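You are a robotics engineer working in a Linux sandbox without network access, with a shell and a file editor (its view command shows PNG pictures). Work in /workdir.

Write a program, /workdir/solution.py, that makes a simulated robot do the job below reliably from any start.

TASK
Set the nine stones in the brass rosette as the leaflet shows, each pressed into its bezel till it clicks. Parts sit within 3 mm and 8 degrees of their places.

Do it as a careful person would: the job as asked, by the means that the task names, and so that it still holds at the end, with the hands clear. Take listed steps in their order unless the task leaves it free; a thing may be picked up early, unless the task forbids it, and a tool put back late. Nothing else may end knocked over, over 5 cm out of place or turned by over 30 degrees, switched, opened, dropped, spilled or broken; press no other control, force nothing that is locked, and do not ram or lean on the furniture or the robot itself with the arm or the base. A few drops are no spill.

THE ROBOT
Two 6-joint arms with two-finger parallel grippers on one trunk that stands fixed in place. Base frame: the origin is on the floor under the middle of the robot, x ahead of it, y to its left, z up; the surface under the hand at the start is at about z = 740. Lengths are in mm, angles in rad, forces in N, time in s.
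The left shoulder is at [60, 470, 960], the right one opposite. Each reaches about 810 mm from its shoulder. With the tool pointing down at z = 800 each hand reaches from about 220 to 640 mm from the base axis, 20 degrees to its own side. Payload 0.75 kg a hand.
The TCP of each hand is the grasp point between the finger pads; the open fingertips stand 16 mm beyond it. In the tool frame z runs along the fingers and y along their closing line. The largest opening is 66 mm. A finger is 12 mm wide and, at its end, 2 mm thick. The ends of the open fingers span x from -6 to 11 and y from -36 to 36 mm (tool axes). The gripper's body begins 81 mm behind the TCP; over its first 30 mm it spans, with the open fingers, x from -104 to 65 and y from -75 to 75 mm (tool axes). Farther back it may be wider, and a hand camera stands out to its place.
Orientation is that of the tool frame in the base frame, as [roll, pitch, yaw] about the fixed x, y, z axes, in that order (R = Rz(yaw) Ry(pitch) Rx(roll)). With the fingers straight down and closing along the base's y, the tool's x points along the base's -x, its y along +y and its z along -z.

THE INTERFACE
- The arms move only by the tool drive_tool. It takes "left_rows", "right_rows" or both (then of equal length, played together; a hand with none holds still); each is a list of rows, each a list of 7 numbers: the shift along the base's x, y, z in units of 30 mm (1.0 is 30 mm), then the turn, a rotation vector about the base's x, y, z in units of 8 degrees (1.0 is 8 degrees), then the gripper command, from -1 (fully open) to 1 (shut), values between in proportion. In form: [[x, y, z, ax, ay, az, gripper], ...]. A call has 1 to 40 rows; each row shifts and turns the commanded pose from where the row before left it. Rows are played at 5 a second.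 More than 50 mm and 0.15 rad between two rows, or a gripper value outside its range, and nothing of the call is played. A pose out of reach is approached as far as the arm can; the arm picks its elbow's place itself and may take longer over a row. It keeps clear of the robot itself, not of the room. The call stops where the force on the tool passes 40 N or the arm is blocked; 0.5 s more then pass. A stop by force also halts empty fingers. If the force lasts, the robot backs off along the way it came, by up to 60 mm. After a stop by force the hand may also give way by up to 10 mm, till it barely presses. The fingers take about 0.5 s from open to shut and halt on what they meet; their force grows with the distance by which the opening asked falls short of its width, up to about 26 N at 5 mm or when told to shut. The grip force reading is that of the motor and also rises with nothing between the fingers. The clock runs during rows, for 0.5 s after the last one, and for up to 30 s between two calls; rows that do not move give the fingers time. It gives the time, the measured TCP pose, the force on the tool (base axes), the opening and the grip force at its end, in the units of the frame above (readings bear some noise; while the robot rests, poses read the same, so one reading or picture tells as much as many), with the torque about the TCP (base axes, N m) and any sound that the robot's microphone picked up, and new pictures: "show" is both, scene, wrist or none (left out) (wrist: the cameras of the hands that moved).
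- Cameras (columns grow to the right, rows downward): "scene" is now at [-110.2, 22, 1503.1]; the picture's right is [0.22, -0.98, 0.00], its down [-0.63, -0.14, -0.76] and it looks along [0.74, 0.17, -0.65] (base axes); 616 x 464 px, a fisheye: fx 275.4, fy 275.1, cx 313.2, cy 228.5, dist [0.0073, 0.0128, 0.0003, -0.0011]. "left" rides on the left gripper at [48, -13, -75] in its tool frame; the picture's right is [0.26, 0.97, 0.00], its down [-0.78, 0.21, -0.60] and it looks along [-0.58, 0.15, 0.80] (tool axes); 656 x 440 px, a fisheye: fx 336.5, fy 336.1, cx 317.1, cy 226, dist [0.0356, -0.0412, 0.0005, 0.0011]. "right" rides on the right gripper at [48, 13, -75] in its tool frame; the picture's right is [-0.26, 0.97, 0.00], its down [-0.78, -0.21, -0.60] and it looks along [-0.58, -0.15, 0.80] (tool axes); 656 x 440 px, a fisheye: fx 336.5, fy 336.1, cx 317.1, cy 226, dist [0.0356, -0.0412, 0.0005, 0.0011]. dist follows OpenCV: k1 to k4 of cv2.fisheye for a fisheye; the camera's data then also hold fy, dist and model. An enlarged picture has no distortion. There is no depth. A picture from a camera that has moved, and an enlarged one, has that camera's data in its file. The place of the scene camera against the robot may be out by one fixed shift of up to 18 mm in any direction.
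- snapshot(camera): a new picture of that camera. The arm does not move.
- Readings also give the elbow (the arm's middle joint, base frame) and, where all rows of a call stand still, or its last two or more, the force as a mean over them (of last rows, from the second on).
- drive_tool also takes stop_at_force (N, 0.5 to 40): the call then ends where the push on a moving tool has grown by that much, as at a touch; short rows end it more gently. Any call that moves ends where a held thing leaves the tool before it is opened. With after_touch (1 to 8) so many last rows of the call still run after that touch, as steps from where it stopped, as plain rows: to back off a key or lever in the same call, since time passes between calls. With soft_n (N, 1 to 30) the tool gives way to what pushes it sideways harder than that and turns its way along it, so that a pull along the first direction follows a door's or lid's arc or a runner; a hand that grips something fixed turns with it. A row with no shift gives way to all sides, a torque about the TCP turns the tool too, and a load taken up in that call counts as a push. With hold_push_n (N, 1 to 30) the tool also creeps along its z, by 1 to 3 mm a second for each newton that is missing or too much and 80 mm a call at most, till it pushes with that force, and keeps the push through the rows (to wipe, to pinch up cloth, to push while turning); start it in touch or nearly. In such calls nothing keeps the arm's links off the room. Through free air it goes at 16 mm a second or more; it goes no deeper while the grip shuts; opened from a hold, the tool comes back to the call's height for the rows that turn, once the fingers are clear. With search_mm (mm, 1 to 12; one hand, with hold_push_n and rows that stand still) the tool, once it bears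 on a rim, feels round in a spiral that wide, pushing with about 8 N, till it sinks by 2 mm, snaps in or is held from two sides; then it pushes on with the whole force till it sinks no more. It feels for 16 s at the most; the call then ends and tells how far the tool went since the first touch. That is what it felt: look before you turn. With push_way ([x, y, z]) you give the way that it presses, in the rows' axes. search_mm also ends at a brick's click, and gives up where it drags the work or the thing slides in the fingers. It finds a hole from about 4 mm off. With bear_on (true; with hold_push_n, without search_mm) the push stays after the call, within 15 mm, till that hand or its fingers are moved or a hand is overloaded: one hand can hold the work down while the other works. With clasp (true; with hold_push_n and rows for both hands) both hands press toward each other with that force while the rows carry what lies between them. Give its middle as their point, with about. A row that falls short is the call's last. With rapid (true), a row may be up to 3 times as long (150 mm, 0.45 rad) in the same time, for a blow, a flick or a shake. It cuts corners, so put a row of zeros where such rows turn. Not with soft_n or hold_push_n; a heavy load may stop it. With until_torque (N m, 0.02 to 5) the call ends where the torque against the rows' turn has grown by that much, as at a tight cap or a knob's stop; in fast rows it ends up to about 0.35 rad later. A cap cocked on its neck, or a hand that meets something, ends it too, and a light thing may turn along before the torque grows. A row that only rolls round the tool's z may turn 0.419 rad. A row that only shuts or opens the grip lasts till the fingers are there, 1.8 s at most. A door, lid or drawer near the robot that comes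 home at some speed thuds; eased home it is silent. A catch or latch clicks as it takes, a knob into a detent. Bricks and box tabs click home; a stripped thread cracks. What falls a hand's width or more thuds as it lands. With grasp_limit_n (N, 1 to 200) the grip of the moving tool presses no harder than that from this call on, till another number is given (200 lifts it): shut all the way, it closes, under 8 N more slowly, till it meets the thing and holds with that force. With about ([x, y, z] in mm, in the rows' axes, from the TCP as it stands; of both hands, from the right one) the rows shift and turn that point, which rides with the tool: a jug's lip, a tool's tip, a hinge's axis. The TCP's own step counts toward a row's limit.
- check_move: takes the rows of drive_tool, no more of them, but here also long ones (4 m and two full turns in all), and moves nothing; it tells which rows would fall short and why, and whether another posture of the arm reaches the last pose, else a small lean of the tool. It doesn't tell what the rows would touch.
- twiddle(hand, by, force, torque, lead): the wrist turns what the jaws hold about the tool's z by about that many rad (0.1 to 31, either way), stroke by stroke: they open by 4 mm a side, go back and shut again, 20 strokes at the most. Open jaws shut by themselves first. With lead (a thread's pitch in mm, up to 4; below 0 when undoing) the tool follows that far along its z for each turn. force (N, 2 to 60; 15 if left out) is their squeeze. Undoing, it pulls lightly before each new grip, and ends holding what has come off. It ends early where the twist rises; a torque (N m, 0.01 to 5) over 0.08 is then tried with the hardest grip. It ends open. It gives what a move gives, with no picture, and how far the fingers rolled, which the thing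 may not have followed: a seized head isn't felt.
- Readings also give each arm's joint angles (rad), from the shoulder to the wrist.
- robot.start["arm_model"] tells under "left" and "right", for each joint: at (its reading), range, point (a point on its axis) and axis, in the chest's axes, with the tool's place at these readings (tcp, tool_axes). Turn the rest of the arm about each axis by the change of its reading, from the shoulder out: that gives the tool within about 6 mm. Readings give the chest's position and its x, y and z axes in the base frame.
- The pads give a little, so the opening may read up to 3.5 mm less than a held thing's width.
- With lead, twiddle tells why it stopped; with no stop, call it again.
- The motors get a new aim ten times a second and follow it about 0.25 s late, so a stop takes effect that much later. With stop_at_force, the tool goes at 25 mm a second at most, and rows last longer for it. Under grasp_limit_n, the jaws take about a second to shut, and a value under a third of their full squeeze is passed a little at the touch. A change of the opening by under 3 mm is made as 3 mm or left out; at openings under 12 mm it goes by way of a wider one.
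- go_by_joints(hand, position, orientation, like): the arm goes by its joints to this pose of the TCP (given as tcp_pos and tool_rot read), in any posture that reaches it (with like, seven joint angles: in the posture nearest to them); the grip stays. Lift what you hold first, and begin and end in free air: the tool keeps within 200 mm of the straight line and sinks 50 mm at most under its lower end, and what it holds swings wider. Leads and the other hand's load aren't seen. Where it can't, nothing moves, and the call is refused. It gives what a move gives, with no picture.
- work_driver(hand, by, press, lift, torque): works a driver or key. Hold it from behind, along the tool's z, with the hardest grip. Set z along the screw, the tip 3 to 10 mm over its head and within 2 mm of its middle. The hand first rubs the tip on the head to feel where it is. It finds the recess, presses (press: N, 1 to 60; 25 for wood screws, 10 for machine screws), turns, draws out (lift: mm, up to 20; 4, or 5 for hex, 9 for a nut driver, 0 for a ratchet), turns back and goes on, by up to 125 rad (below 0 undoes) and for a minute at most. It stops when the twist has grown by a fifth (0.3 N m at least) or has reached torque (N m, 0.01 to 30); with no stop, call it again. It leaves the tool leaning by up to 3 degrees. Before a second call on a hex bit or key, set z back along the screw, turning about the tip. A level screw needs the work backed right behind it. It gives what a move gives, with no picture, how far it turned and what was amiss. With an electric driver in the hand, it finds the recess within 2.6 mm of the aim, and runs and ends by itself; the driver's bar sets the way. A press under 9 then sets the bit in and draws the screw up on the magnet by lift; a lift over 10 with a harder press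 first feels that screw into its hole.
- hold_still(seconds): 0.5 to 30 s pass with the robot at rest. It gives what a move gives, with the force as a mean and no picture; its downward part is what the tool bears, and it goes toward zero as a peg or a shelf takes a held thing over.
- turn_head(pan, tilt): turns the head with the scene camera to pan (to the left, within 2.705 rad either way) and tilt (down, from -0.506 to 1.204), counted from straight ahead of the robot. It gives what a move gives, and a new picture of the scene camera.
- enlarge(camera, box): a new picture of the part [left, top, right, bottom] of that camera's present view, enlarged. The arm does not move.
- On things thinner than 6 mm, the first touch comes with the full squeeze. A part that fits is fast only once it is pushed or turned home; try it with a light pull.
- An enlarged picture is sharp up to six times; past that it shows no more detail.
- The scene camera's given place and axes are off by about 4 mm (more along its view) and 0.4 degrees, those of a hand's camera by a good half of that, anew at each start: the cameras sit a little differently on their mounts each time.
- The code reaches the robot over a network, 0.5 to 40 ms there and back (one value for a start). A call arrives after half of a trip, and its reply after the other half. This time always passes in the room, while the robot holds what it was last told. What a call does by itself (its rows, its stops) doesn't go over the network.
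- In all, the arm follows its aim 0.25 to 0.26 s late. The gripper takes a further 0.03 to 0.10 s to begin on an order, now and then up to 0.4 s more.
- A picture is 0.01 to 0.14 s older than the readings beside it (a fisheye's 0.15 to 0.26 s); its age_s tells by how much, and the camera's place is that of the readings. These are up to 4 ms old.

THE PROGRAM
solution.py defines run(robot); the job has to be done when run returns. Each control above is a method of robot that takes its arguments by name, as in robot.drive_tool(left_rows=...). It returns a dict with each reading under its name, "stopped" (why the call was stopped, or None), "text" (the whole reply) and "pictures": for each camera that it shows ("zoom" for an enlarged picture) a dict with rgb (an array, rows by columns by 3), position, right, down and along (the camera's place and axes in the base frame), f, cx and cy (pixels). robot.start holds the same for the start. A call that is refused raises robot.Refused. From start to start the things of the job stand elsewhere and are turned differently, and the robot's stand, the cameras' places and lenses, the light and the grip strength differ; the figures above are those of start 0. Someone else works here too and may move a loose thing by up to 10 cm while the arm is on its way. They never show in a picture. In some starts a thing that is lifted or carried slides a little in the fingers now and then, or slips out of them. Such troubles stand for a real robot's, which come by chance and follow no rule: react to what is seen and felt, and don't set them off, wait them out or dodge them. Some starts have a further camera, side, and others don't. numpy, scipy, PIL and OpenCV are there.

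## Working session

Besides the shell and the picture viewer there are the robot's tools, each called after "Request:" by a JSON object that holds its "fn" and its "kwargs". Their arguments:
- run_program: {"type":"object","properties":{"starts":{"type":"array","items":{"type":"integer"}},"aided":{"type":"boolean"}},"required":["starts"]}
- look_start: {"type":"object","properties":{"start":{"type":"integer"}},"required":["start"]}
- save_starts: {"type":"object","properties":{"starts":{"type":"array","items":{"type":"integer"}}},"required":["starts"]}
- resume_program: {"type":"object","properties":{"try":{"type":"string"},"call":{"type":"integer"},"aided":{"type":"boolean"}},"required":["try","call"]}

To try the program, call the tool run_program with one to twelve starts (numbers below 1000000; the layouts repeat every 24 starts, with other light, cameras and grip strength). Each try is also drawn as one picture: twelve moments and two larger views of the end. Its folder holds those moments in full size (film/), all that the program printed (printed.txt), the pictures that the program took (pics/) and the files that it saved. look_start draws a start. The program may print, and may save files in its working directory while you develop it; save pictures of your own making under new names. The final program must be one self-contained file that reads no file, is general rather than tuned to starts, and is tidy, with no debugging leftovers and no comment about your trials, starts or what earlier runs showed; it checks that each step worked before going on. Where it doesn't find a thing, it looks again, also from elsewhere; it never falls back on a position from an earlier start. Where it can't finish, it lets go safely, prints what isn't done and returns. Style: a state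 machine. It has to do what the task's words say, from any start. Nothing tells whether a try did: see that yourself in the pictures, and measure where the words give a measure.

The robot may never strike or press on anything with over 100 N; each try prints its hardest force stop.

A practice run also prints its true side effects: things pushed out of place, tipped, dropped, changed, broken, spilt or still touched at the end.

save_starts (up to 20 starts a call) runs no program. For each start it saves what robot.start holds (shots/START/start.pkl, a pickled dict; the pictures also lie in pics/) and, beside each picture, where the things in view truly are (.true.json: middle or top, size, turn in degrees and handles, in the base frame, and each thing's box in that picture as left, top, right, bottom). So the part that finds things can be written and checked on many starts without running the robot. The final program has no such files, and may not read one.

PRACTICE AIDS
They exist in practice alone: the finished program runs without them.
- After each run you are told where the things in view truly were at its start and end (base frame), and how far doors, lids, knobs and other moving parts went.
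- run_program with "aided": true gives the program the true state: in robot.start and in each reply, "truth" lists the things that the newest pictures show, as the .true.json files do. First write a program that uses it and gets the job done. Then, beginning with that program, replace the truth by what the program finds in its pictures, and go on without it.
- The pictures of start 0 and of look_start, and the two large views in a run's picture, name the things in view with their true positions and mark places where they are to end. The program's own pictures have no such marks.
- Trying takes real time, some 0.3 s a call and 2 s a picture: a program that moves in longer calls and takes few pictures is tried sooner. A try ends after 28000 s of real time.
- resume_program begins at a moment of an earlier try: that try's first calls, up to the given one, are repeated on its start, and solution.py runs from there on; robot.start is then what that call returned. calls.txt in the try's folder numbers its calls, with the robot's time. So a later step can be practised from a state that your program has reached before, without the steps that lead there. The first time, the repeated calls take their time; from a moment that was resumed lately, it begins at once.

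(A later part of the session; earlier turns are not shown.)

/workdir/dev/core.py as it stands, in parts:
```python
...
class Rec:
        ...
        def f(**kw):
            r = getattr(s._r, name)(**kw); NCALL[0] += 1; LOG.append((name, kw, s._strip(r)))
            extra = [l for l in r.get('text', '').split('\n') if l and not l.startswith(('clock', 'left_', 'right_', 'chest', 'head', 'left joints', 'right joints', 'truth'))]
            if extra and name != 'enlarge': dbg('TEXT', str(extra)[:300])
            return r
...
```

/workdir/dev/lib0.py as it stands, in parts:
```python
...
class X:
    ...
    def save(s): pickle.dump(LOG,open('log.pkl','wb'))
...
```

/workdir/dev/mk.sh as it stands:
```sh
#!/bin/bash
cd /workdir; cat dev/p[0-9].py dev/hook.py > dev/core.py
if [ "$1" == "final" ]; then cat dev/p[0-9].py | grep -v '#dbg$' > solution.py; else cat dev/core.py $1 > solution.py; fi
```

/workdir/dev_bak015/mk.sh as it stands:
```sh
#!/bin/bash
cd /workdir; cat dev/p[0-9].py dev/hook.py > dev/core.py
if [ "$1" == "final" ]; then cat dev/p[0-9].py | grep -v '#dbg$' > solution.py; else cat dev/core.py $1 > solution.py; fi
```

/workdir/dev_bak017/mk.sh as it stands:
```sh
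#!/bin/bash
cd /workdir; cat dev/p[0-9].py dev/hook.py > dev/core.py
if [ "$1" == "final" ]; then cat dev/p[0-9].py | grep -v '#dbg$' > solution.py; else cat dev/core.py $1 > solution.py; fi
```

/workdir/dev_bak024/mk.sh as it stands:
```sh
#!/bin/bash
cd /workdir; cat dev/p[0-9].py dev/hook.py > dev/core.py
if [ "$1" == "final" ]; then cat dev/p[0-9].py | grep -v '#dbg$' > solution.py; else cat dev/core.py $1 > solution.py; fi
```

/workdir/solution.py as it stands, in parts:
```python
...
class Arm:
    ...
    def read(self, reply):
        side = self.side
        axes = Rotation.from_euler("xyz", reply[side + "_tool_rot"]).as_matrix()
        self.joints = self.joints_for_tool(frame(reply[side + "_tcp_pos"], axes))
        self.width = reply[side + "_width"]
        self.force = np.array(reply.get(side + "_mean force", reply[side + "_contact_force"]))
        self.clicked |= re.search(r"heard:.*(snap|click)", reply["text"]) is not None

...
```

```bash
cd /workdir && grep -nE ' (slide|slid|SETBACK|lower|lowered) ' runs/050_start132/dbg.txt | tail -48 | cut -c1-170
```

```text
366:352 SETBACK the turquoise drop has slid in the fingers
399:384 SETBACK the turquoise drop has slid in the fingers
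436:422 SETBACK the turquoise drop has slid in the fingers
756:740 SETBACK the carnelian square has slid in the fingers
852:835 SETBACK the amethyst trapeze has slid in the fingers
1021:1003 slide right lean 8.00 [ 403.62 -121.11] [512.9  -64.65]
1036:1018 slid [10.72  0.55  6.08] [-8.18 -6.46  1.24] 43.00 ease 5.71 crept 0.00 z 746.07
1038:1020 slid [12.89 -1.96  6.86] [-9.17 -6.29  2.09] 43.00 ease 0.74 crept 2.12 z 746.03
1040:1022 slid [10.54 -0.42  8.15] [-9.47 -7.13  0.1 ] 43.00 ease 1.25 crept 4.80 z 746.00
1042:1024 slid [11.21 -2.66  8.17] [-11.45  -8.85   0.55] 43.00 ease 0.06 crept 4.76 z 746.04
1047:1031 slide right lean 8.00 [500.96 -68.06] [512.9  -64.65]
1061:1045 slid [7.13 0.4  5.68] [-11.43  -8.96   4.01] 43.20 ease 5.38 crept 0.00 z 745.95
1063:1047 slid [ 8.17 -0.92  8.11] [-11.67  -8.71   2.18] 43.20 ease 2.41 crept 1.25 z 745.92
1065:1049 slid [ 9.83 -1.95  9.43] [-11.81  -8.34  -0.01] 43.20 ease 1.31 crept 1.32 z 745.92
1067:1051 slid [10.81 -3.16  9.43] [-11.88  -8.22   0.26] 43.20 ease 0.00 crept 1.43 z 745.91
1069:1053 slid [2.47 5.64 9.59] [-6.45 -5.66 -9.81] 43.20 ease 0.16 crept 1.54 z 745.92
1074:1060 slide right lean 8.00 [520.49 -73.48] [512.9  -64.65]
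1088:1074 slid [-7.14  7.95  0.16] [-8.67 -9.48 14.89] 43.20 ease 0.01 crept 0.00 z 746.23
1090:1076 slid [-13.63  16.24   4.38] [7.21 1.67 2.34] 43.20 ease 4.00 crept 0.41 z 746.01
1092:1078 slid [-20.36  24.38   5.82] [-0.6  -8.52  9.82] 43.20 ease 1.40 crept 0.28 z 745.97
1093:1079 SETBACK the rosette doesn't follow the hand
1098:1084 slide right lean 8.00 [520.29 -73.59] [512.9  -64.65]
1111:1097 slid [-6.96  8.17  0.23] [-7.45 -8.25 12.09] 43.20 ease 0.12 crept 0.00 z 746.09
1113:1099 slid [-13.37  16.41   4.35] [ 1.7 -2.5  0.4] 43.20 ease 4.00 crept 0.23 z 745.97
1115:1101 slid [-19.23  24.48   4.68] [ -5.01 -11.13   8.11] 43.20 ease 0.24 crept 0.17 z 745.88
1116:1102 SETBACK the rosette doesn't follow the hand
1121:1107 slide right lean 8.00 [520.12 -73.76] [512.9  -64.65]
1134:1120 slid [-6.4   8.2   0.35] [-3.57 -4.63  8.78] 43.20 ease 0.25 crept 0.00 z 745.94
1136:1122 slid [-11.37  16.07   4.18] [-4.95 -8.12 -1.56] 43.20 ease 4.00 crept 0.47 z 746.11
1138:1124 slid [-13.43  19.57   4.23] [-6.36 -9.82 -0.42] 43.20 ease 0.00 crept 0.61 z 746.06
1140:1126 slid [-15.59  22.96   4.34] [-3.35 -8.1   1.06] 43.20 ease 0.00 crept 0.44 z 745.95
1142:1128 slid [-11.79  17.87   5.18] [-6.61 -9.65 -1.97] 43.20 ease 0.64 crept 0.60 z 745.75
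1147:1135 slide right lean 8.00 [509.27 -60.5 ] [512.9  -64.65]
1160:1148 slid [ 3.37 -3.74  0.2 ] [2.98 3.85 0.29] 43.20 ease 0.00 crept 0.00 z 745.94
1162:1150 slid [ 6.48 -6.95  0.27] [-3.95 -1.12 -5.33] 43.20 ease 0.17 crept 0.31 z 746.04
1164:1152 slid [ 9.69 -9.8   0.16] [-3.3  -0.12 -0.79] 43.20 ease 0.00 crept 0.48 z 746.15
1166:1154 slid [ 12.71 -12.68   0.16] [-5.52 -1.02  1.85] 43.20 ease 0.00 crept 0.51 z 746.16
1168:1156 slid [ 15.67 -15.66   1.29] [-10.72  -4.39   0.45] 43.20 ease 1.11 crept 0.55 z 746.13
1170:1158 slid [ 16.49 -16.21   1.56] [-6.14 -1.08  4.73] 43.20 ease 0.27 crept 0.72 z 746.13
1172:1160 slid [11.7  -8.46  4.36] [ 1.99  5.89 -5.53] 43.20 ease 2.84 crept 0.54 z 746.17
1178:1168 slide right lean 8.00 [518.8  -74.14] [512.9  -64.65]
1191:1181 slid [-5.71  8.57  1.2 ] [-10.07 -11.48  13.53] 43.20 ease 0.93 crept 0.00 z 745.92
1193:1183 slid [-11.3   17.25   5.14] [ -8.73 -12.92  10.75] 43.20 ease 4.00 crept 0.28 z 745.98
1195:1185 slid [-16.34  23.41   9.37] [ -6.47 -12.08   6.69] 43.20 ease 4.00 crept 0.41 z 745.75
1196:1186 SETBACK the rosette doesn't follow the hand
1202:1192 slide right lean 8.00 [518.45 -71.27] [512.9  -64.65]
1216:1206 slid [-4.97  5.97  0.12] [ 0.2  -2.58  4.99] 43.20 ease 0.10 crept 0.00 z 745.99
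1218:1208 slid [-0.3   3.95  3.28] [ 2.41  1.38 -6.63] 43.20 ease 2.99 crept 0.16 z 745.82
```

```bash
cd /workdir && dev/mk.sh final && python3 dev/lint.py; wc -l solution.py; grep -nE 'dbg|keep\(|trace\(|open\(|pickle|truth' solution.py | head; python3 -c "import ast;ast.parse(open('solution.py').read())" && head -40 solution.py
```

```text
undefined set()
1749 lines
1749 solution.py
"""Sets the nine stones of the wall charm into its brass rosette, in the leaflet's order.

The rosette lies too far out for a hand to come straight down on every bezel.  So one arm slides
it closer, sets the stones and slides it back; the other arm passes over the stones on its side.
Things are located by fitting their edges to the pictures, and the same fits calibrate the arms.

Lengths are in mm, angles in rad, forces in N.  A frame is a 4 x 4 matrix.  The world is the base
frame as the scene camera sees it, with the table top at TABLE.
"""
import re
from dataclasses import dataclass, replace
from enum import Enum, auto
from functools import cached_property
from itertools import cycle

import cv2
import numpy as np
from scipy.optimize import least_squares
from scipy.spatial.transform import Rotation

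DEG = np.pi / 180
TABLE = 740.0
DECK_EDGE, DECK_BOTTOM, DECK_TOP = 175.0, 770.0, 835.0  # the slab that bears the arms juts over the table to this x
UP = np.array([0.0, 0.0, 1.0])


# ---------------------------------------------------------------- geometry

def frame(position=(0, 0, 0), axes=np.eye(3)):
    result = np.eye(4)
    result[:3, :3], result[:3, 3] = axes, position
    return result


def invert(pose):
    return frame(-pose[:3, :3].T @ pose[:3, 3], pose[:3, :3].T)


def apply(pose, points):
    return np.asarray(points, float) @ pose[:3, :3].T + pose[:3, 3]
```

Request:
{"fn": "run_program", "kwargs": {"starts": [18,19,20,21,22,23,42,43,44,45,46,47]}}

```text
start 18: the program ran to its end; ended at 833 s after 789 calls; force stops 0; side effects: none; picture: runs/051_start18/film.png
truly, at the start (base frame, mm): turquoise drop stone middle [569.0, 182.0, 748.0], turned 54.0 degrees; carnelian square stone middle [593.0, -101.0, 749.0], turned -79.0 degrees; lapis oval stone middle [326.0, 35.0, 749.0], turned 173.0 degrees; citrine triangle stone middle [373.0, 332.0, 749.0], turned -140.0 degrees; jade oblong stone middle [497.0, 268.0, 749.0], turned 171.0 degrees; rose quartz marquise stone middle [529.0, -264.0, 749.0], turned -123.0 degrees; onyx hexagon stone middle [318.0, 192.0, 749.0], turned -25.0 degrees; amethyst trapeze stone middle [345.0, -50.0, 748.0], turned 176.0 degrees; glass eye cabochon middle [473.0, 176.0, 749.0], turned 171.0 degrees; brass rosette middle [520.0, 40.0, 745.0], turned -90.0 degrees
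truly, at the end (base frame, mm): turquoise drop stone middle [579.0, 40.0, 754.0], turned -91.0 degrees; carnelian square stone middle [558.0, -6.0, 754.0], turned -90.0 degrees; lapis oval stone middle [511.0, -26.0, 754.0], turned 90.0 degrees; citrine triangle stone middle [465.0, -8.0, 754.0], turned 150.0 degrees; jade oblong stone middle [445.0, 41.0, 754.0], turned 90.0 degrees; rose quartz marquise stone middle [465.0, 87.0, 754.0], turned -91.0 degrees; onyx hexagon stone middle [511.0, 106.0, 754.0], turned -30.0 degrees; amethyst trapeze stone middle [559.0, 89.0, 754.0], turned -90.0 degrees; glass eye cabochon middle [511.0, 40.0, 754.0], turned 148.0 degrees
Setback: the jade oblong has slid in the fingers
All nine stones have clicked in.
The rosette lies 1 mm from where it lay at first.

start 19: the program ran to its end; ended at 1317 s after 1202 calls; force stops 0; side effects: none; picture: runs/051_start19/film.png
truly, at the start (base frame, mm): turquoise drop stone middle [330.0, 193.0, 748.0], turned -159.0 degrees; carnelian square stone middle [488.0, -225.0, 749.0], turned 65.0 degrees; lapis oval stone middle [427.0, -57.0, 749.0], turned -59.0 degrees; citrine triangle stone middle [599.0, 125.0, 749.0], turned -37.0 degrees; jade oblong stone middle [653.0, 111.0, 749.0], turned 169.0 degrees; rose quartz marquise stone middle [581.0, -353.0, 749.0], turned -38.0 degrees; onyx hexagon stone middle [494.0, 92.0, 749.0], turned 15.0 degrees; amethyst trapeze stone middle [570.0, -235.0, 748.0], turned -128.0 degrees; glass eye cabochon middle [293.0, 2.0, 749.0], turned -11.0 degrees; brass rosette middle [570.0, -60.0, 745.0], turned -90.0 degrees
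truly, at the end (base frame, mm): turquoise drop stone middle [628.0, -60.0, 754.0], turned -90.0 degrees; carnelian square stone middle [607.0, -107.0, 754.0], turned 90.0 degrees; lapis oval stone middle [560.0, -126.0, 754.0], turned 91.0 degrees; citrine triangle stone middle [515.0, -105.0, 754.0], turned -90.0 degrees; jade oblong stone middle [494.0, -60.0, 754.0], turned 91.0 degrees; rose quartz marquise stone middle [514.0, -13.0, 754.0], turned 90.0 degrees; onyx hexagon stone middle [560.0, 6.0, 754.0], turned -29.0 degrees; amethyst trapeze stone middle [608.0, -12.0, 754.0], turned -90.0 degrees; glass eye cabochon middle [560.0, -60.0, 754.0], turned -120.0 degrees
Setback: the glass eye isn't where it was
Setback: the citrine triangle doesn't lie as it seemed to
Setback: the citrine triangle isn't where it was
Setback: the rosette doesn't follow the hand
Setback: the rosette doesn't follow the hand
Setback: the rosette doesn't follow the hand
Setback: the rosette doesn't follow the hand
Setback: the rosette doesn't follow the hand
All nine stones have clicked in.
The rosette lies 0 mm from where it lay at first.

start 20: the program ran to its end; ended at 1167 s after 1112 calls; force stops 0; side effects: none; picture: runs/051_start20/film.png
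truly, at the start (base frame, mm): turquoise drop stone middle [626.0, 142.0, 748.0], turned -179.0 degrees; carnelian square stone middle [377.0, -268.0, 749.0], turned -158.0 degrees; lapis oval stone middle [593.0, -206.0, 749.0], turned -30.0 degrees; citrine triangle stone middle [503.0, 122.0, 749.0], turned 43.0 degrees; jade oblong stone middle [463.0, 188.0, 749.0], turned 53.0 degrees; rose quartz marquise stone middle [493.0, -375.0, 749.0], turned 79.0 degrees; onyx hexagon stone middle [654.0, 276.0, 749.0], turned -111.0 degrees; amethyst trapeze stone middle [559.0, -288.0, 748.0], turned -20.0 degrees; glass eye cabochon middle [336.0, -32.0, 749.0], turned 51.0 degrees; brass rosette middle [520.0, -60.0, 745.0], turned -90.0 degrees
truly, at the end (base frame, mm): turquoise drop stone middle [580.0, -62.0, 754.0], turned -91.0 degrees; carnelian square stone middle [558.0, -108.0, 754.0], turned 179.0 degrees; lapis oval stone middle [511.0, -127.0, 754.0], turned 91.0 degrees; citrine triangle stone middle [463.0, -107.0, 754.0], turned 30.0 degrees; jade oblong stone middle [445.0, -61.0, 754.0], turned -91.0 degrees; rose quartz marquise stone middle [465.0, -14.0, 754.0], turned 90.0 degrees; onyx hexagon stone middle [512.0, 5.0, 754.0], turned -150.0 degrees; amethyst trapeze stone middle [560.0, -13.0, 754.0], turned -90.0 degrees; glass eye cabochon middle [511.0, -61.0, 754.0], turned 30.0 degrees
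Setback: the lapis oval doesn't lie in its bezel
Setback: the lapis oval doesn't lie as it seemed to
All nine stones have clicked in.
The rosette lies 1 mm from where it lay at first.

start 21: the program ran to its end; ended at 1073 s after 1026 calls; force stops 0; side effects: none; picture: runs/051_start21/film.png
truly, at the start (base frame, mm): turquoise drop stone middle [367.0, -119.0, 748.0], turned -36.0 degrees; carnelian square stone middle [258.0, -149.0, 749.0], turned 19.0 degrees; lapis oval stone middle [595.0, -186.0, 749.0], turned 169.0 degrees; citrine triangle stone middle [504.0, 161.0, 749.0], turned 132.0 degrees; jade oblong stone middle [390.0, 191.0, 749.0], turned -84.0 degrees; rose quartz marquise stone middle [504.0, -366.0, 749.0], turned -147.0 degrees; onyx hexagon stone middle [356.0, -32.0, 749.0], turned -175.0 degrees; amethyst trapeze stone middle [569.0, -245.0, 748.0], turned -115.0 degrees; glass eye cabochon middle [565.0, 325.0, 749.0], turned 138.0 degrees; brass rosette middle [520.0, -10.0, 745.0], turned -90.0 degrees
truly, at the end (base frame, mm): turquoise drop stone middle [579.0, -11.0, 754.0], turned -90.0 degrees; carnelian square stone middle [557.0, -57.0, 754.0], turned 0.0 degrees; lapis oval stone middle [510.0, -76.0, 754.0], turned -90.0 degrees; citrine triangle stone middle [464.0, -58.0, 754.0], turned 150.0 degrees; jade oblong stone middle [445.0, -10.0, 754.0], turned -90.0 degrees; rose quartz marquise stone middle [464.0, 37.0, 754.0], turned -91.0 degrees; onyx hexagon stone middle [511.0, 56.0, 754.0], turned -150.0 degrees; amethyst trapeze stone middle [559.0, 37.0, 754.0], turned -91.0 degrees; glass eye cabochon middle [511.0, -10.0, 754.0], turned 66.0 degrees
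All nine stones have clicked in.
The rosette lies 1 mm from where it lay at first.

start 22: the program ran to its end; ended at 1162 s after 1096 calls; force stops 0; side effects: none; picture: runs/051_start22/film.png
truly, at the start (base frame, mm): turquoise drop stone middle [458.0, -209.0, 748.0], turned 58.0 degrees; carnelian square stone middle [522.0, -301.0, 749.0], turned 55.0 degrees; lapis oval stone middle [467.0, -324.0, 749.0], turned 137.0 degrees; citrine triangle stone middle [536.0, 131.0, 749.0], turned -66.0 degrees; jade oblong stone middle [472.0, 107.0, 749.0], turned -87.0 degrees; rose quartz marquise stone middle [561.0, -210.0, 749.0], turned 153.0 degrees; onyx hexagon stone middle [474.0, 260.0, 749.0], turned -71.0 degrees; amethyst trapeze stone middle [657.0, -264.0, 748.0], turned -56.0 degrees; glass eye cabochon middle [402.0, -36.0, 749.0], turned 175.0 degrees; brass rosette middle [570.0, -60.0, 745.0], turned -90.0 degrees
truly, at the end (base frame, mm): turquoise drop stone middle [627.0, -61.0, 754.0], turned -91.0 degrees; carnelian square stone middle [605.0, -108.0, 754.0], turned 90.0 degrees; lapis oval stone middle [559.0, -127.0, 754.0], turned -90.0 degrees; citrine triangle stone middle [513.0, -106.0, 754.0], turned -90.0 degrees; jade oblong stone middle [493.0, -61.0, 754.0], turned -90.0 degrees; rose quartz marquise stone middle [513.0, -14.0, 754.0], turned 90.0 degrees; onyx hexagon stone middle [559.0, 5.0, 754.0], turned -90.0 degrees; amethyst trapeze stone middle [607.0, -13.0, 754.0], turned -90.0 degrees; glass eye cabochon middle [559.0, -61.0, 754.0], turned -149.0 degrees
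Setback: the glass eye has slid in the fingers
Setback: the rose quartz marquise has slid in the fingers
Setback: the rose quartz marquise isn't where it was
All nine stones have clicked in.
The rosette lies 1 mm from where it lay at first.

start 23: the program ran to its end; ended at 1079 s after 1022 calls; force stops 0; side effects: none; picture: runs/051_start23/film.png
truly, at the start (base frame, mm): turquoise drop stone middle [422.0, 157.0, 748.0], turned 57.0 degrees; carnelian square stone middle [418.0, -140.0, 749.0], turned -75.0 degrees; lapis oval stone middle [563.0, -265.0, 749.0], turned -82.0 degrees; citrine triangle stone middle [564.0, 85.0, 749.0], turned 148.0 degrees; jade oblong stone middle [626.0, 139.0, 749.0], turned -59.0 degrees; rose quartz marquise stone middle [393.0, -19.0, 749.0], turned -171.0 degrees; onyx hexagon stone middle [513.0, 134.0, 749.0], turned -13.0 degrees; amethyst trapeze stone middle [513.0, -406.0, 748.0], turned -13.0 degrees; glass eye cabochon middle [399.0, 77.0, 749.0], turned -136.0 degrees; brass rosette middle [570.0, -60.0, 745.0], turned -90.0 degrees
truly, at the end (base frame, mm): turquoise drop stone middle [629.0, -61.0, 754.0], turned -90.0 degrees; carnelian square stone middle [607.0, -107.0, 754.0], turned 1.0 degrees; lapis oval stone middle [561.0, -127.0, 754.0], turned -89.0 degrees; citrine triangle stone middle [515.0, -109.0, 754.0], turned 151.0 degrees; jade oblong stone middle [495.0, -61.0, 754.0], turned -89.0 degrees; rose quartz marquise stone middle [514.0, -14.0, 754.0], turned -90.0 degrees; onyx hexagon stone middle [560.0, 5.0, 754.0], turned -30.0 degrees; amethyst trapeze stone middle [609.0, -13.0, 754.0], turned -89.0 degrees; glass eye cabochon middle [561.0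, -61.0, 754.0], turned -171.0 degrees
All nine stones have clicked in.
The rosette lies 1 mm from where it lay at first.

start 42: the program ran to its end; ended at 845 s after 795 calls; force stops 0; side effects: none; picture: runs/051_start42/film.png
truly, at the start (base frame, mm): turquoise drop stone middle [569.0, 182.0, 748.0], turned 54.0 degrees; carnelian square stone middle [593.0, -101.0, 749.0], turned -79.0 degrees; lapis oval stone middle [326.0, 35.0, 749.0], turned 173.0 degrees; citrine triangle stone middle [373.0, 332.0, 749.0], turned -140.0 degrees; jade oblong stone middle [497.0, 268.0, 749.0], turned 171.0 degrees; onyx hexagon stone middle [318.0, 193.0, 749.0], turned -25.0 degrees; amethyst trapeze stone middle [345.0, -50.0, 748.0], turned 176.0 degrees; glass eye cabochon middle [473.0, 176.0, 749.0], turned 171.0 degrees; brass rosette middle [520.0, 40.0, 745.0], turned -90.0 degrees
truly, at the end (base frame, mm): turquoise drop stone middle [579.0, 40.0, 754.0], turned -90.0 degrees; carnelian square stone middle [557.0, -7.0, 754.0], turned -90.0 degrees; lapis oval stone middle [511.0, -26.0, 754.0], turned 91.0 degrees; citrine triangle stone middle [464.0, -8.0, 754.0], turned 150.0 degrees; jade oblong stone middle [445.0, 40.0, 754.0], turned 89.0 degrees; rose quartz marquise stone middle [464.0, 87.0, 754.0], turned 90.0 degrees; onyx hexagon stone middle [511.0, 106.0, 754.0], turned -30.0 degrees; amethyst trapeze stone middle [559.0, 88.0, 754.0], turned -90.0 degrees; glass eye cabochon middle [511.0, 40.0, 754.0], turned 136.0 degrees
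All nine stones have clicked in.
The rosette lies 1 mm from where it lay at first.

start 43: the program ran to its end; ended at 1041 s after 993 calls; force stops 0; side effects: none; picture: runs/051_start43/film.png
truly, at the start (base frame, mm): turquoise drop stone middle [330.0, 193.0, 748.0], turned -159.0 degrees; carnelian square stone middle [488.0, -225.0, 749.0], turned 65.0 degrees; lapis oval stone middle [427.0, -57.0, 749.0], turned -59.0 degrees; citrine triangle stone middle [599.0, 125.0, 749.0], turned -37.0 degrees; jade oblong stone middle [653.0, 111.0, 749.0], turned 169.0 degrees; rose quartz marquise stone middle [581.0, -353.0, 749.0], turned -38.0 degrees; onyx hexagon stone middle [494.0, 92.0, 749.0], turned 15.0 degrees; amethyst trapeze stone middle [570.0, -235.0, 748.0], turned -128.0 degrees; glass eye cabochon middle [293.0, 2.0, 749.0], turned -11.0 degrees; brass rosette middle [570.0, -60.0, 745.0], turned -90.0 degrees
truly, at the end (base frame, mm): turquoise drop stone middle [629.0, -62.0, 754.0], turned -91.0 degrees; carnelian square stone middle [607.0, -109.0, 754.0], turned 90.0 degrees; lapis oval stone middle [560.0, -127.0, 754.0], turned 91.0 degrees; citrine triangle stone middle [515.0, -106.0, 754.0], turned -90.0 degrees; jade oblong stone middle [494.0, -61.0, 754.0], turned 90.0 degrees; rose quartz marquise stone middle [514.0, -14.0, 754.0], turned 89.0 degrees; onyx hexagon stone middle [561.0, 5.0, 754.0], turned -31.0 degrees; amethyst trapeze stone middle [609.0, -14.0, 754.0], turned -91.0 degrees; glass eye cabochon middle [560.0, -61.0, 754.0], turned -24.0 degrees
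All nine stones have clicked in.
The rosette lies 2 mm from where it lay at first.

start 44: the program ran to its end; ended at 1030 s after 989 calls; force stops 0; side effects: none; picture: runs/051_start44/film.png
truly, at the start (base frame, mm): turquoise drop stone middle [626.0, 142.0, 748.0], turned -179.0 degrees; carnelian square stone middle [377.0, -268.0, 749.0], turned -158.0 degrees; lapis oval stone middle [593.0, -206.0, 749.0], turned -30.0 degrees; citrine triangle stone middle [503.0, 122.0, 749.0], turned 43.0 degrees; jade oblong stone middle [463.0, 188.0, 749.0], turned 53.0 degrees; onyx hexagon stone middle [654.0, 276.0, 749.0], turned -111.0 degrees; amethyst trapeze stone middle [559.0, -288.0, 748.0], turned -20.0 degrees; glass eye cabochon middle [336.0, -31.0, 749.0], turned 51.0 degrees; brass rosette middle [520.0, -60.0, 745.0], turned -90.0 degrees
truly, at the end (base frame, mm): turquoise drop stone middle [580.0, -61.0, 754.0], turned -90.0 degrees; carnelian square stone middle [558.0, -107.0, 754.0], turned 180.0 degrees; lapis oval stone middle [511.0, -126.0, 754.0], turned -89.0 degrees; citrine triangle stone middle [463.0, -106.0, 754.0], turned 30.0 degrees; jade oblong stone middle [445.0, -60.0, 754.0], turned 90.0 degrees; rose quartz marquise stone middle [465.0, -14.0, 754.0], turned 90.0 degrees; onyx hexagon stone middle [512.0, 6.0, 754.0], turned -150.0 degrees; amethyst trapeze stone middle [560.0, -12.0, 754.0], turned -90.0 degrees; glass eye cabochon middle [511.0, -60.0, 754.0], turned 44.0 degrees
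Setback: the jade oblong doesn't go into its bezel
Setback: the amethyst trapeze has slid in the fingers
All nine stones have clicked in.
The rosette lies 1 mm from where it lay at first.

start 45: the program ran to its end; ended at 1021 s after 982 calls; force stops 0; side effects: none; picture: runs/051_start45/film.png
truly, at the start (base frame, mm): turquoise drop stone middle [367.0, -119.0, 748.0], turned -36.0 degrees; carnelian square stone middle [258.0, -149.0, 749.0], turned 19.0 degrees; lapis oval stone middle [595.0, -186.0, 749.0], turned 169.0 degrees; citrine triangle stone middle [504.0, 161.0, 749.0], turned 132.0 degrees; jade oblong stone middle [390.0, 191.0, 749.0], turned -84.0 degrees; rose quartz marquise stone middle [504.0, -366.0, 749.0], turned -147.0 degrees; onyx hexagon stone middle [356.0, -32.0, 749.0], turned -175.0 degrees; amethyst trapeze stone middle [569.0, -245.0, 748.0], turned -115.0 degrees; glass eye cabochon middle [565.0, 325.0, 749.0], turned 138.0 degrees; brass rosette middle [520.0, -10.0, 745.0], turned -90.0 degrees
truly, at the end (base frame, mm): turquoise drop stone middle [579.0, -10.0, 754.0], turned -90.0 degrees; carnelian square stone middle [558.0, -57.0, 754.0], turned 0.0 degrees; lapis oval stone middle [511.0, -76.0, 754.0], turned -90.0 degrees; citrine triangle stone middle [462.0, -57.0, 754.0], turned 31.0 degrees; jade oblong stone middle [445.0, -10.0, 754.0], turned -90.0 degrees; rose quartz marquise stone middle [464.0, 36.0, 754.0], turned -90.0 degrees; onyx hexagon stone middle [511.0, 56.0, 754.0], turned -150.0 degrees; amethyst trapeze stone middle [559.0, 38.0, 754.0], turned -90.0 degrees; glass eye cabochon middle [511.0, -10.0, 754.0], turned 67.0 degrees
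Setback: the lapis oval isn't where it was
All nine stones have clicked in.
The rosette lies 1 mm from where it lay at first.

start 46: the program ran to its end; ended at 1158 s after 1042 calls; force stops 0; side effects: none; picture: runs/051_start46/film.png
truly, at the start (base frame, mm): turquoise drop stone middle [458.0, -209.0, 748.0], turned 58.0 degrees; carnelian square stone middle [522.0, -301.0, 749.0], turned 55.0 degrees; lapis oval stone middle [467.0, -324.0, 749.0], turned 137.0 degrees; citrine triangle stone middle [536.0, 131.0, 749.0], turned -66.0 degrees; jade oblong stone middle [472.0, 107.0, 749.0], turned -87.0 degrees; rose quartz marquise stone middle [561.0, -210.0, 749.0], turned 153.0 degrees; onyx hexagon stone middle [474.0, 260.0, 749.0], turned -71.0 degrees; amethyst trapeze stone middle [657.0, -264.0, 748.0], turned -56.0 degrees; glass eye cabochon middle [402.0, -36.0, 749.0], turned 175.0 degrees; brass rosette middle [570.0, -60.0, 745.0], turned -90.0 degrees
truly, at the end (base frame, mm): turquoise drop stone middle [629.0, -59.0, 754.0], turned -90.0 degrees; carnelian square stone middle [608.0, -106.0, 754.0], turned 90.0 degrees; lapis oval stone middle [561.0, -126.0, 754.0], turned 91.0 degrees; citrine triangle stone middle [515.0, -105.0, 754.0], turned -90.0 degrees; jade oblong stone middle [495.0, -60.0, 754.0], turned -90.0 degrees; rose quartz marquise stone middle [514.0, -13.0, 754.0], turned -90.0 degrees; onyx hexagon stone middle [560.0, 6.0, 754.0], turned -90.0 degrees; amethyst trapeze stone middle [608.0, -11.0, 754.0], turned -90.0 degrees; glass eye cabochon middle [561.0, -60.0, 754.0], turned -179.0 degrees
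Setback: the jade oblong isn't where it was
Setback: the lapis oval has slid in the fingers
Setback: the amethyst trapeze has slid in the fingers
Setback: the citrine triangle has slid in the fingers
All nine stones have clicked in.
The rosette lies 1 mm from where it lay at first.

start 47: the program ran to its end; ended at 1187 s after 1110 calls; force stops 0; side effects: none; picture: runs/051_start47/film.png
truly, at the start (base frame, mm): turquoise drop stone middle [422.0, 157.0, 748.0], turned 57.0 degrees; carnelian square stone middle [418.0, -140.0, 749.0], turned -75.0 degrees; lapis oval stone middle [564.0, -265.0, 749.0], turned -82.0 degrees; citrine triangle stone middle [564.0, 86.0, 749.0], turned 148.0 degrees; jade oblong stone middle [626.0, 140.0, 749.0], turned -59.0 degrees; rose quartz marquise stone middle [393.0, -19.0, 749.0], turned -171.0 degrees; onyx hexagon stone middle [513.0, 134.0, 749.0], turned -13.0 degrees; amethyst trapeze stone middle [514.0, -406.0, 748.0], turned -13.0 degrees; glass eye cabochon middle [399.0, 77.0, 749.0], turned -136.0 degrees; brass rosette middle [570.0, -60.0, 745.0], turned -90.0 degrees
truly, at the end (base frame, mm): turquoise drop stone middle [628.0, -60.0, 754.0], turned -89.0 degrees; carnelian square stone middle [607.0, -107.0, 754.0], turned 0.0 degrees; lapis oval stone middle [560.0, -126.0, 754.0], turned -89.0 degrees; citrine triangle stone middle [512.0, -107.0, 754.0], turned 30.0 degrees; jade oblong stone middle [494.0, -61.0, 754.0], turned 91.0 degrees; rose quartz marquise stone middle [513.0, -14.0, 754.0], turned 90.0 degrees; onyx hexagon stone middle [560.0, 6.0, 754.0], turned -30.0 degrees; amethyst trapeze stone middle [608.0, -12.0, 754.0], turned -90.0 degrees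; glass eye cabochon middle [560.0, -60.0, 754.0], turned 164.0 degrees
Setback: the left arm was stopped: stopped in row 8 (left hand): the held thing left the tool; the commanded pose is now the measured one
Setback: the jade oblong doesn't go into its bezel
Setback: the jade oblong has slid in the fingers
Setback: the jade oblong doesn't go into its bezel
Setback: the citrine triangle isn't where it was
All nine stones have clicked in.
The rosette lies 0 mm from where it lay at first.
```

View /workdir/runs/051_start19/film.png

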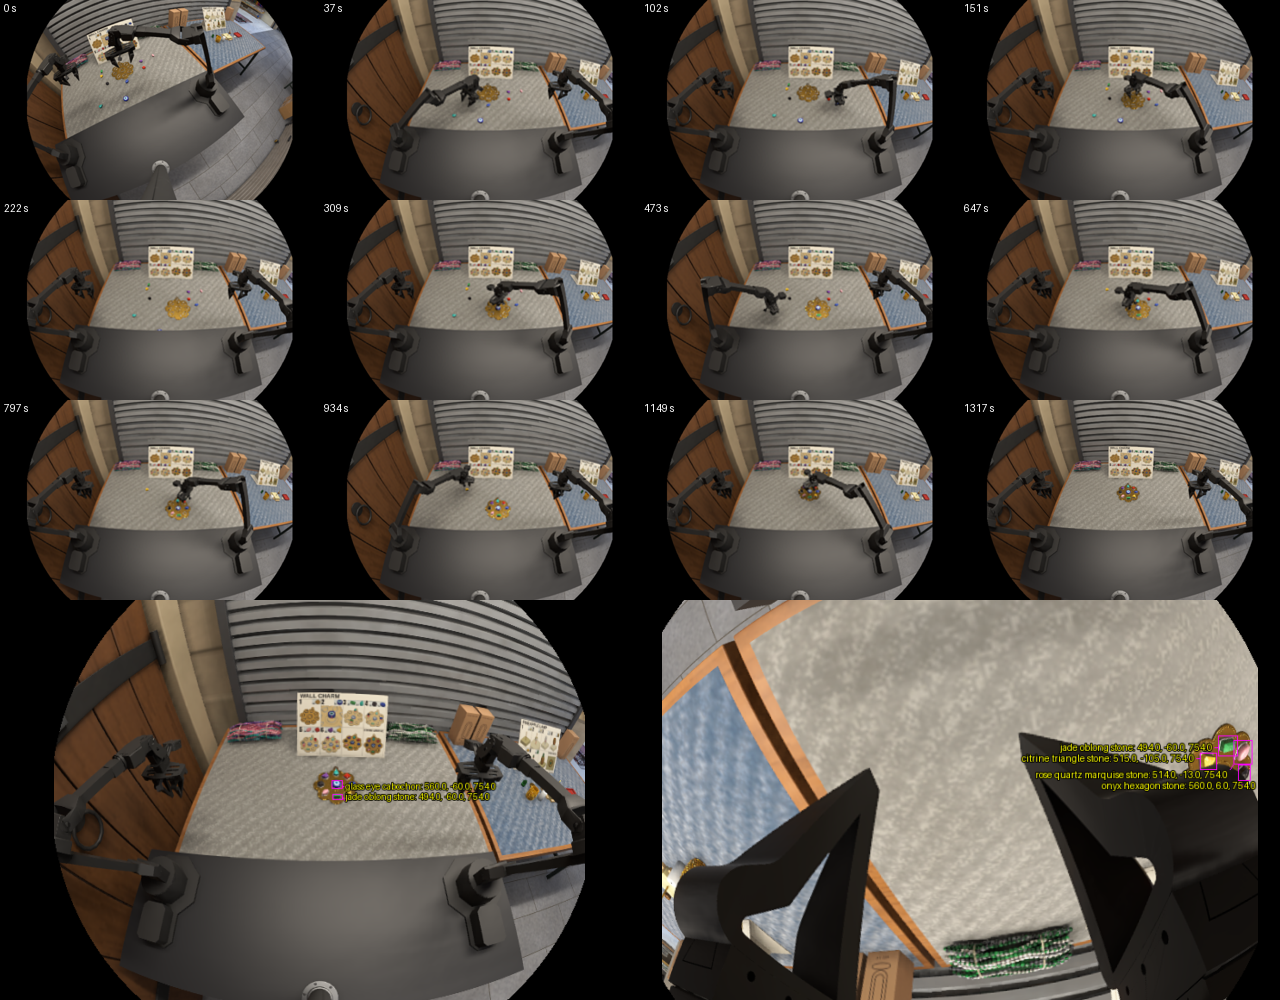

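View /workdir/runs/051_start47/film.png

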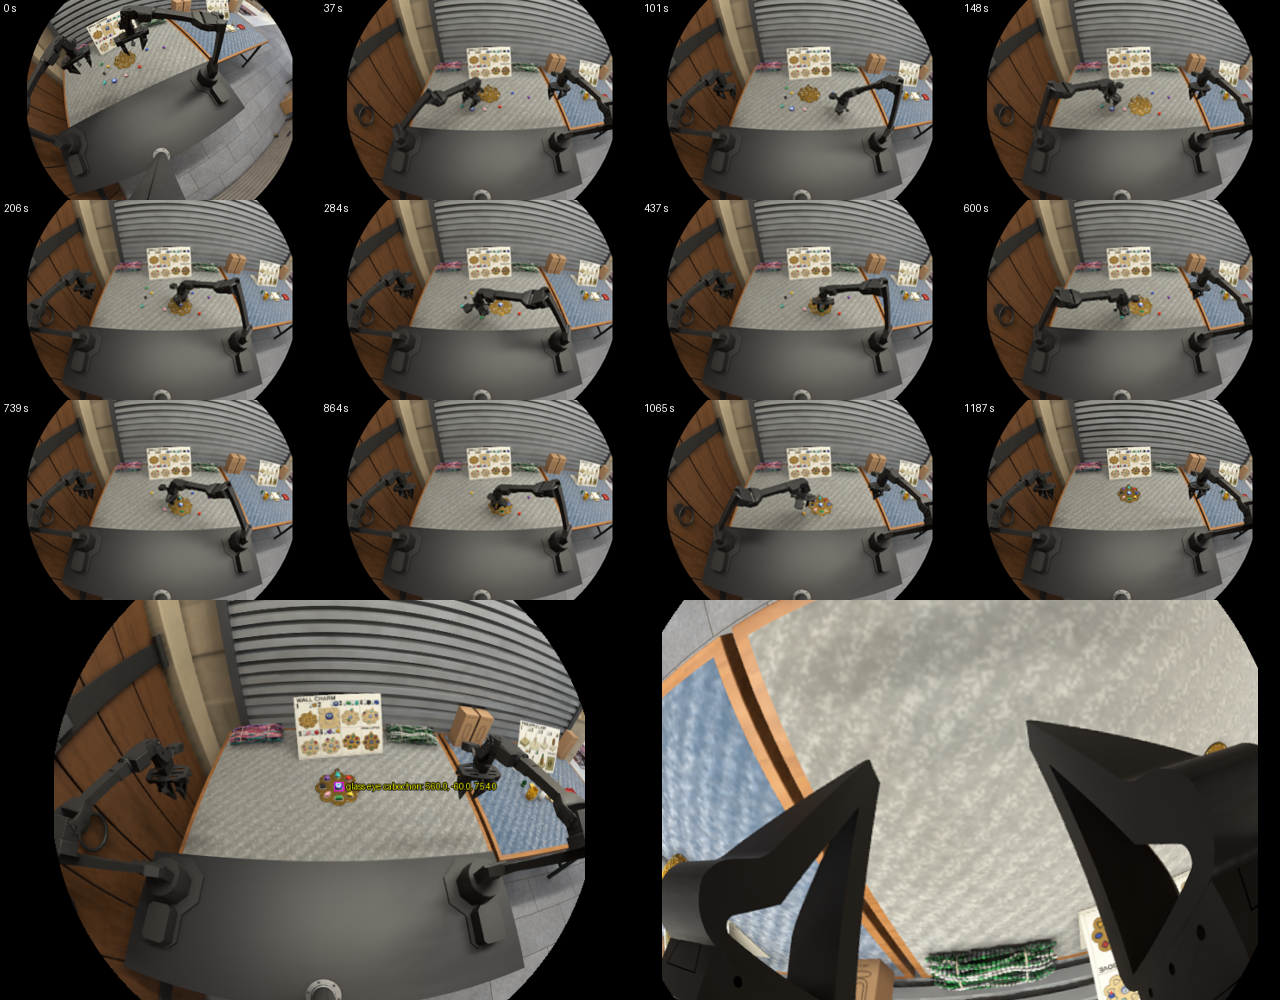

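```bash
cd /workdir && ls runs/051_start47 runs/051_start47/film; for d in runs/051*; do echo $d $(grep -ciE 'click|snap' $d/calls.txt) $(grep -ciE 'thud' $d/calls.txt); done; head -c 600 runs/051_start47/calls.txt; cat runs/051_start47/printed.txt | head -20
```

```text
runs/051_start47:
calls.txt
film
film.png
pics
printed.txt
solution.py

runs/051_start47/film:
00_0s.png
01_37s.png
02_101s.png
03_148s.png
04_206s.png
05_284s.png
06_437s.png
07_600s.png
08_739s.png
09_864s.png
10_1065s.png
11_1187s.png
runs/051_start18 0 0
runs/051_start19 0 0
runs/051_start20 0 0
runs/051_start21 0 0
runs/051_start22 0 0
runs/051_start23 0 0
runs/051_start42 0 0
runs/051_start43 0 0
runs/051_start44 0 0
runs/051_start45 0 0
runs/051_start46 0 0
runs/051_start47 0 0
1 1.4 s turn_head
2 3.0 s go_by_joints
3 4.8 s go_by_joints
4 4.8 s enlarge
5 5.0 s enlarge
6 5.6 s enlarge
7 5.7 s enlarge
8 5.8 s enlarge
9 6.1 s enlarge
10 6.4 s enlarge
11 6.6 s enlarge
12 6.8 s enlarge
13 7.1 s enlarge
14 7.3 s enlarge
15 7.7 s enlarge
16 13.0 s drive_tool
17 13.0 s enlarge
18 16.8 s drive_tool
19 16.9 s enlarge
20 23.1 s drive_tool
21 23.1 s enlarge
22 26.8 s drive_tool
23 26.8 s enlarge
24 30.3 s drive_tool
25 30.3 s enlarge
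26 34.0 s drive_tool
27 37.3 s drive_tool
28 39.2 s drive_tool
29 41.8 s go_by_joints
30 41.8 s enlarge
31 47.3 s drive_tool
32 47.3 s enlarge
33 5Setback: the left arm was stopped: stopped in row 8 (left hand): the held thing left the tool; the commanded pose is now the measured one
Setback: the jade oblong doesn't go into its bezel
Setback: the jade oblong has slid in the fingers
Setback: the jade oblong doesn't go into its bezel
Setback: the citrine triangle isn't where it was
All nine stones have clicked in.
The rosette lies 0 mm from where it lay at first.
```

```bash
cd /workdir && ls runs/051_start47/pics | tail -6; python3 - <<'E'
import glob,json
from PIL import Image,ImageDraw
ds=sorted(glob.glob('runs/051_*'))
M=Image.new('RGB',(4*320,3*280))
for k,d in enumerate(ds):
    fs=sorted(glob.glob(d+'/pics/*.png'),key=lambda f:int(f.split('/')[-1].split('_')[0]))
    im=Image.open(fs[-1]).convert('RGB'); im.thumbnail((320,280)); ImageDraw.Draw(im).text((3,3),d[-7:],fill='red'); M.paste(im,(k%4*320,k//4*280))
M.save('pics/end051.png')
E
```

```text
982_zoom.json
982_zoom.png
996_zoom.json
996_zoom.png
999_zoom.json
999_zoom.png
```

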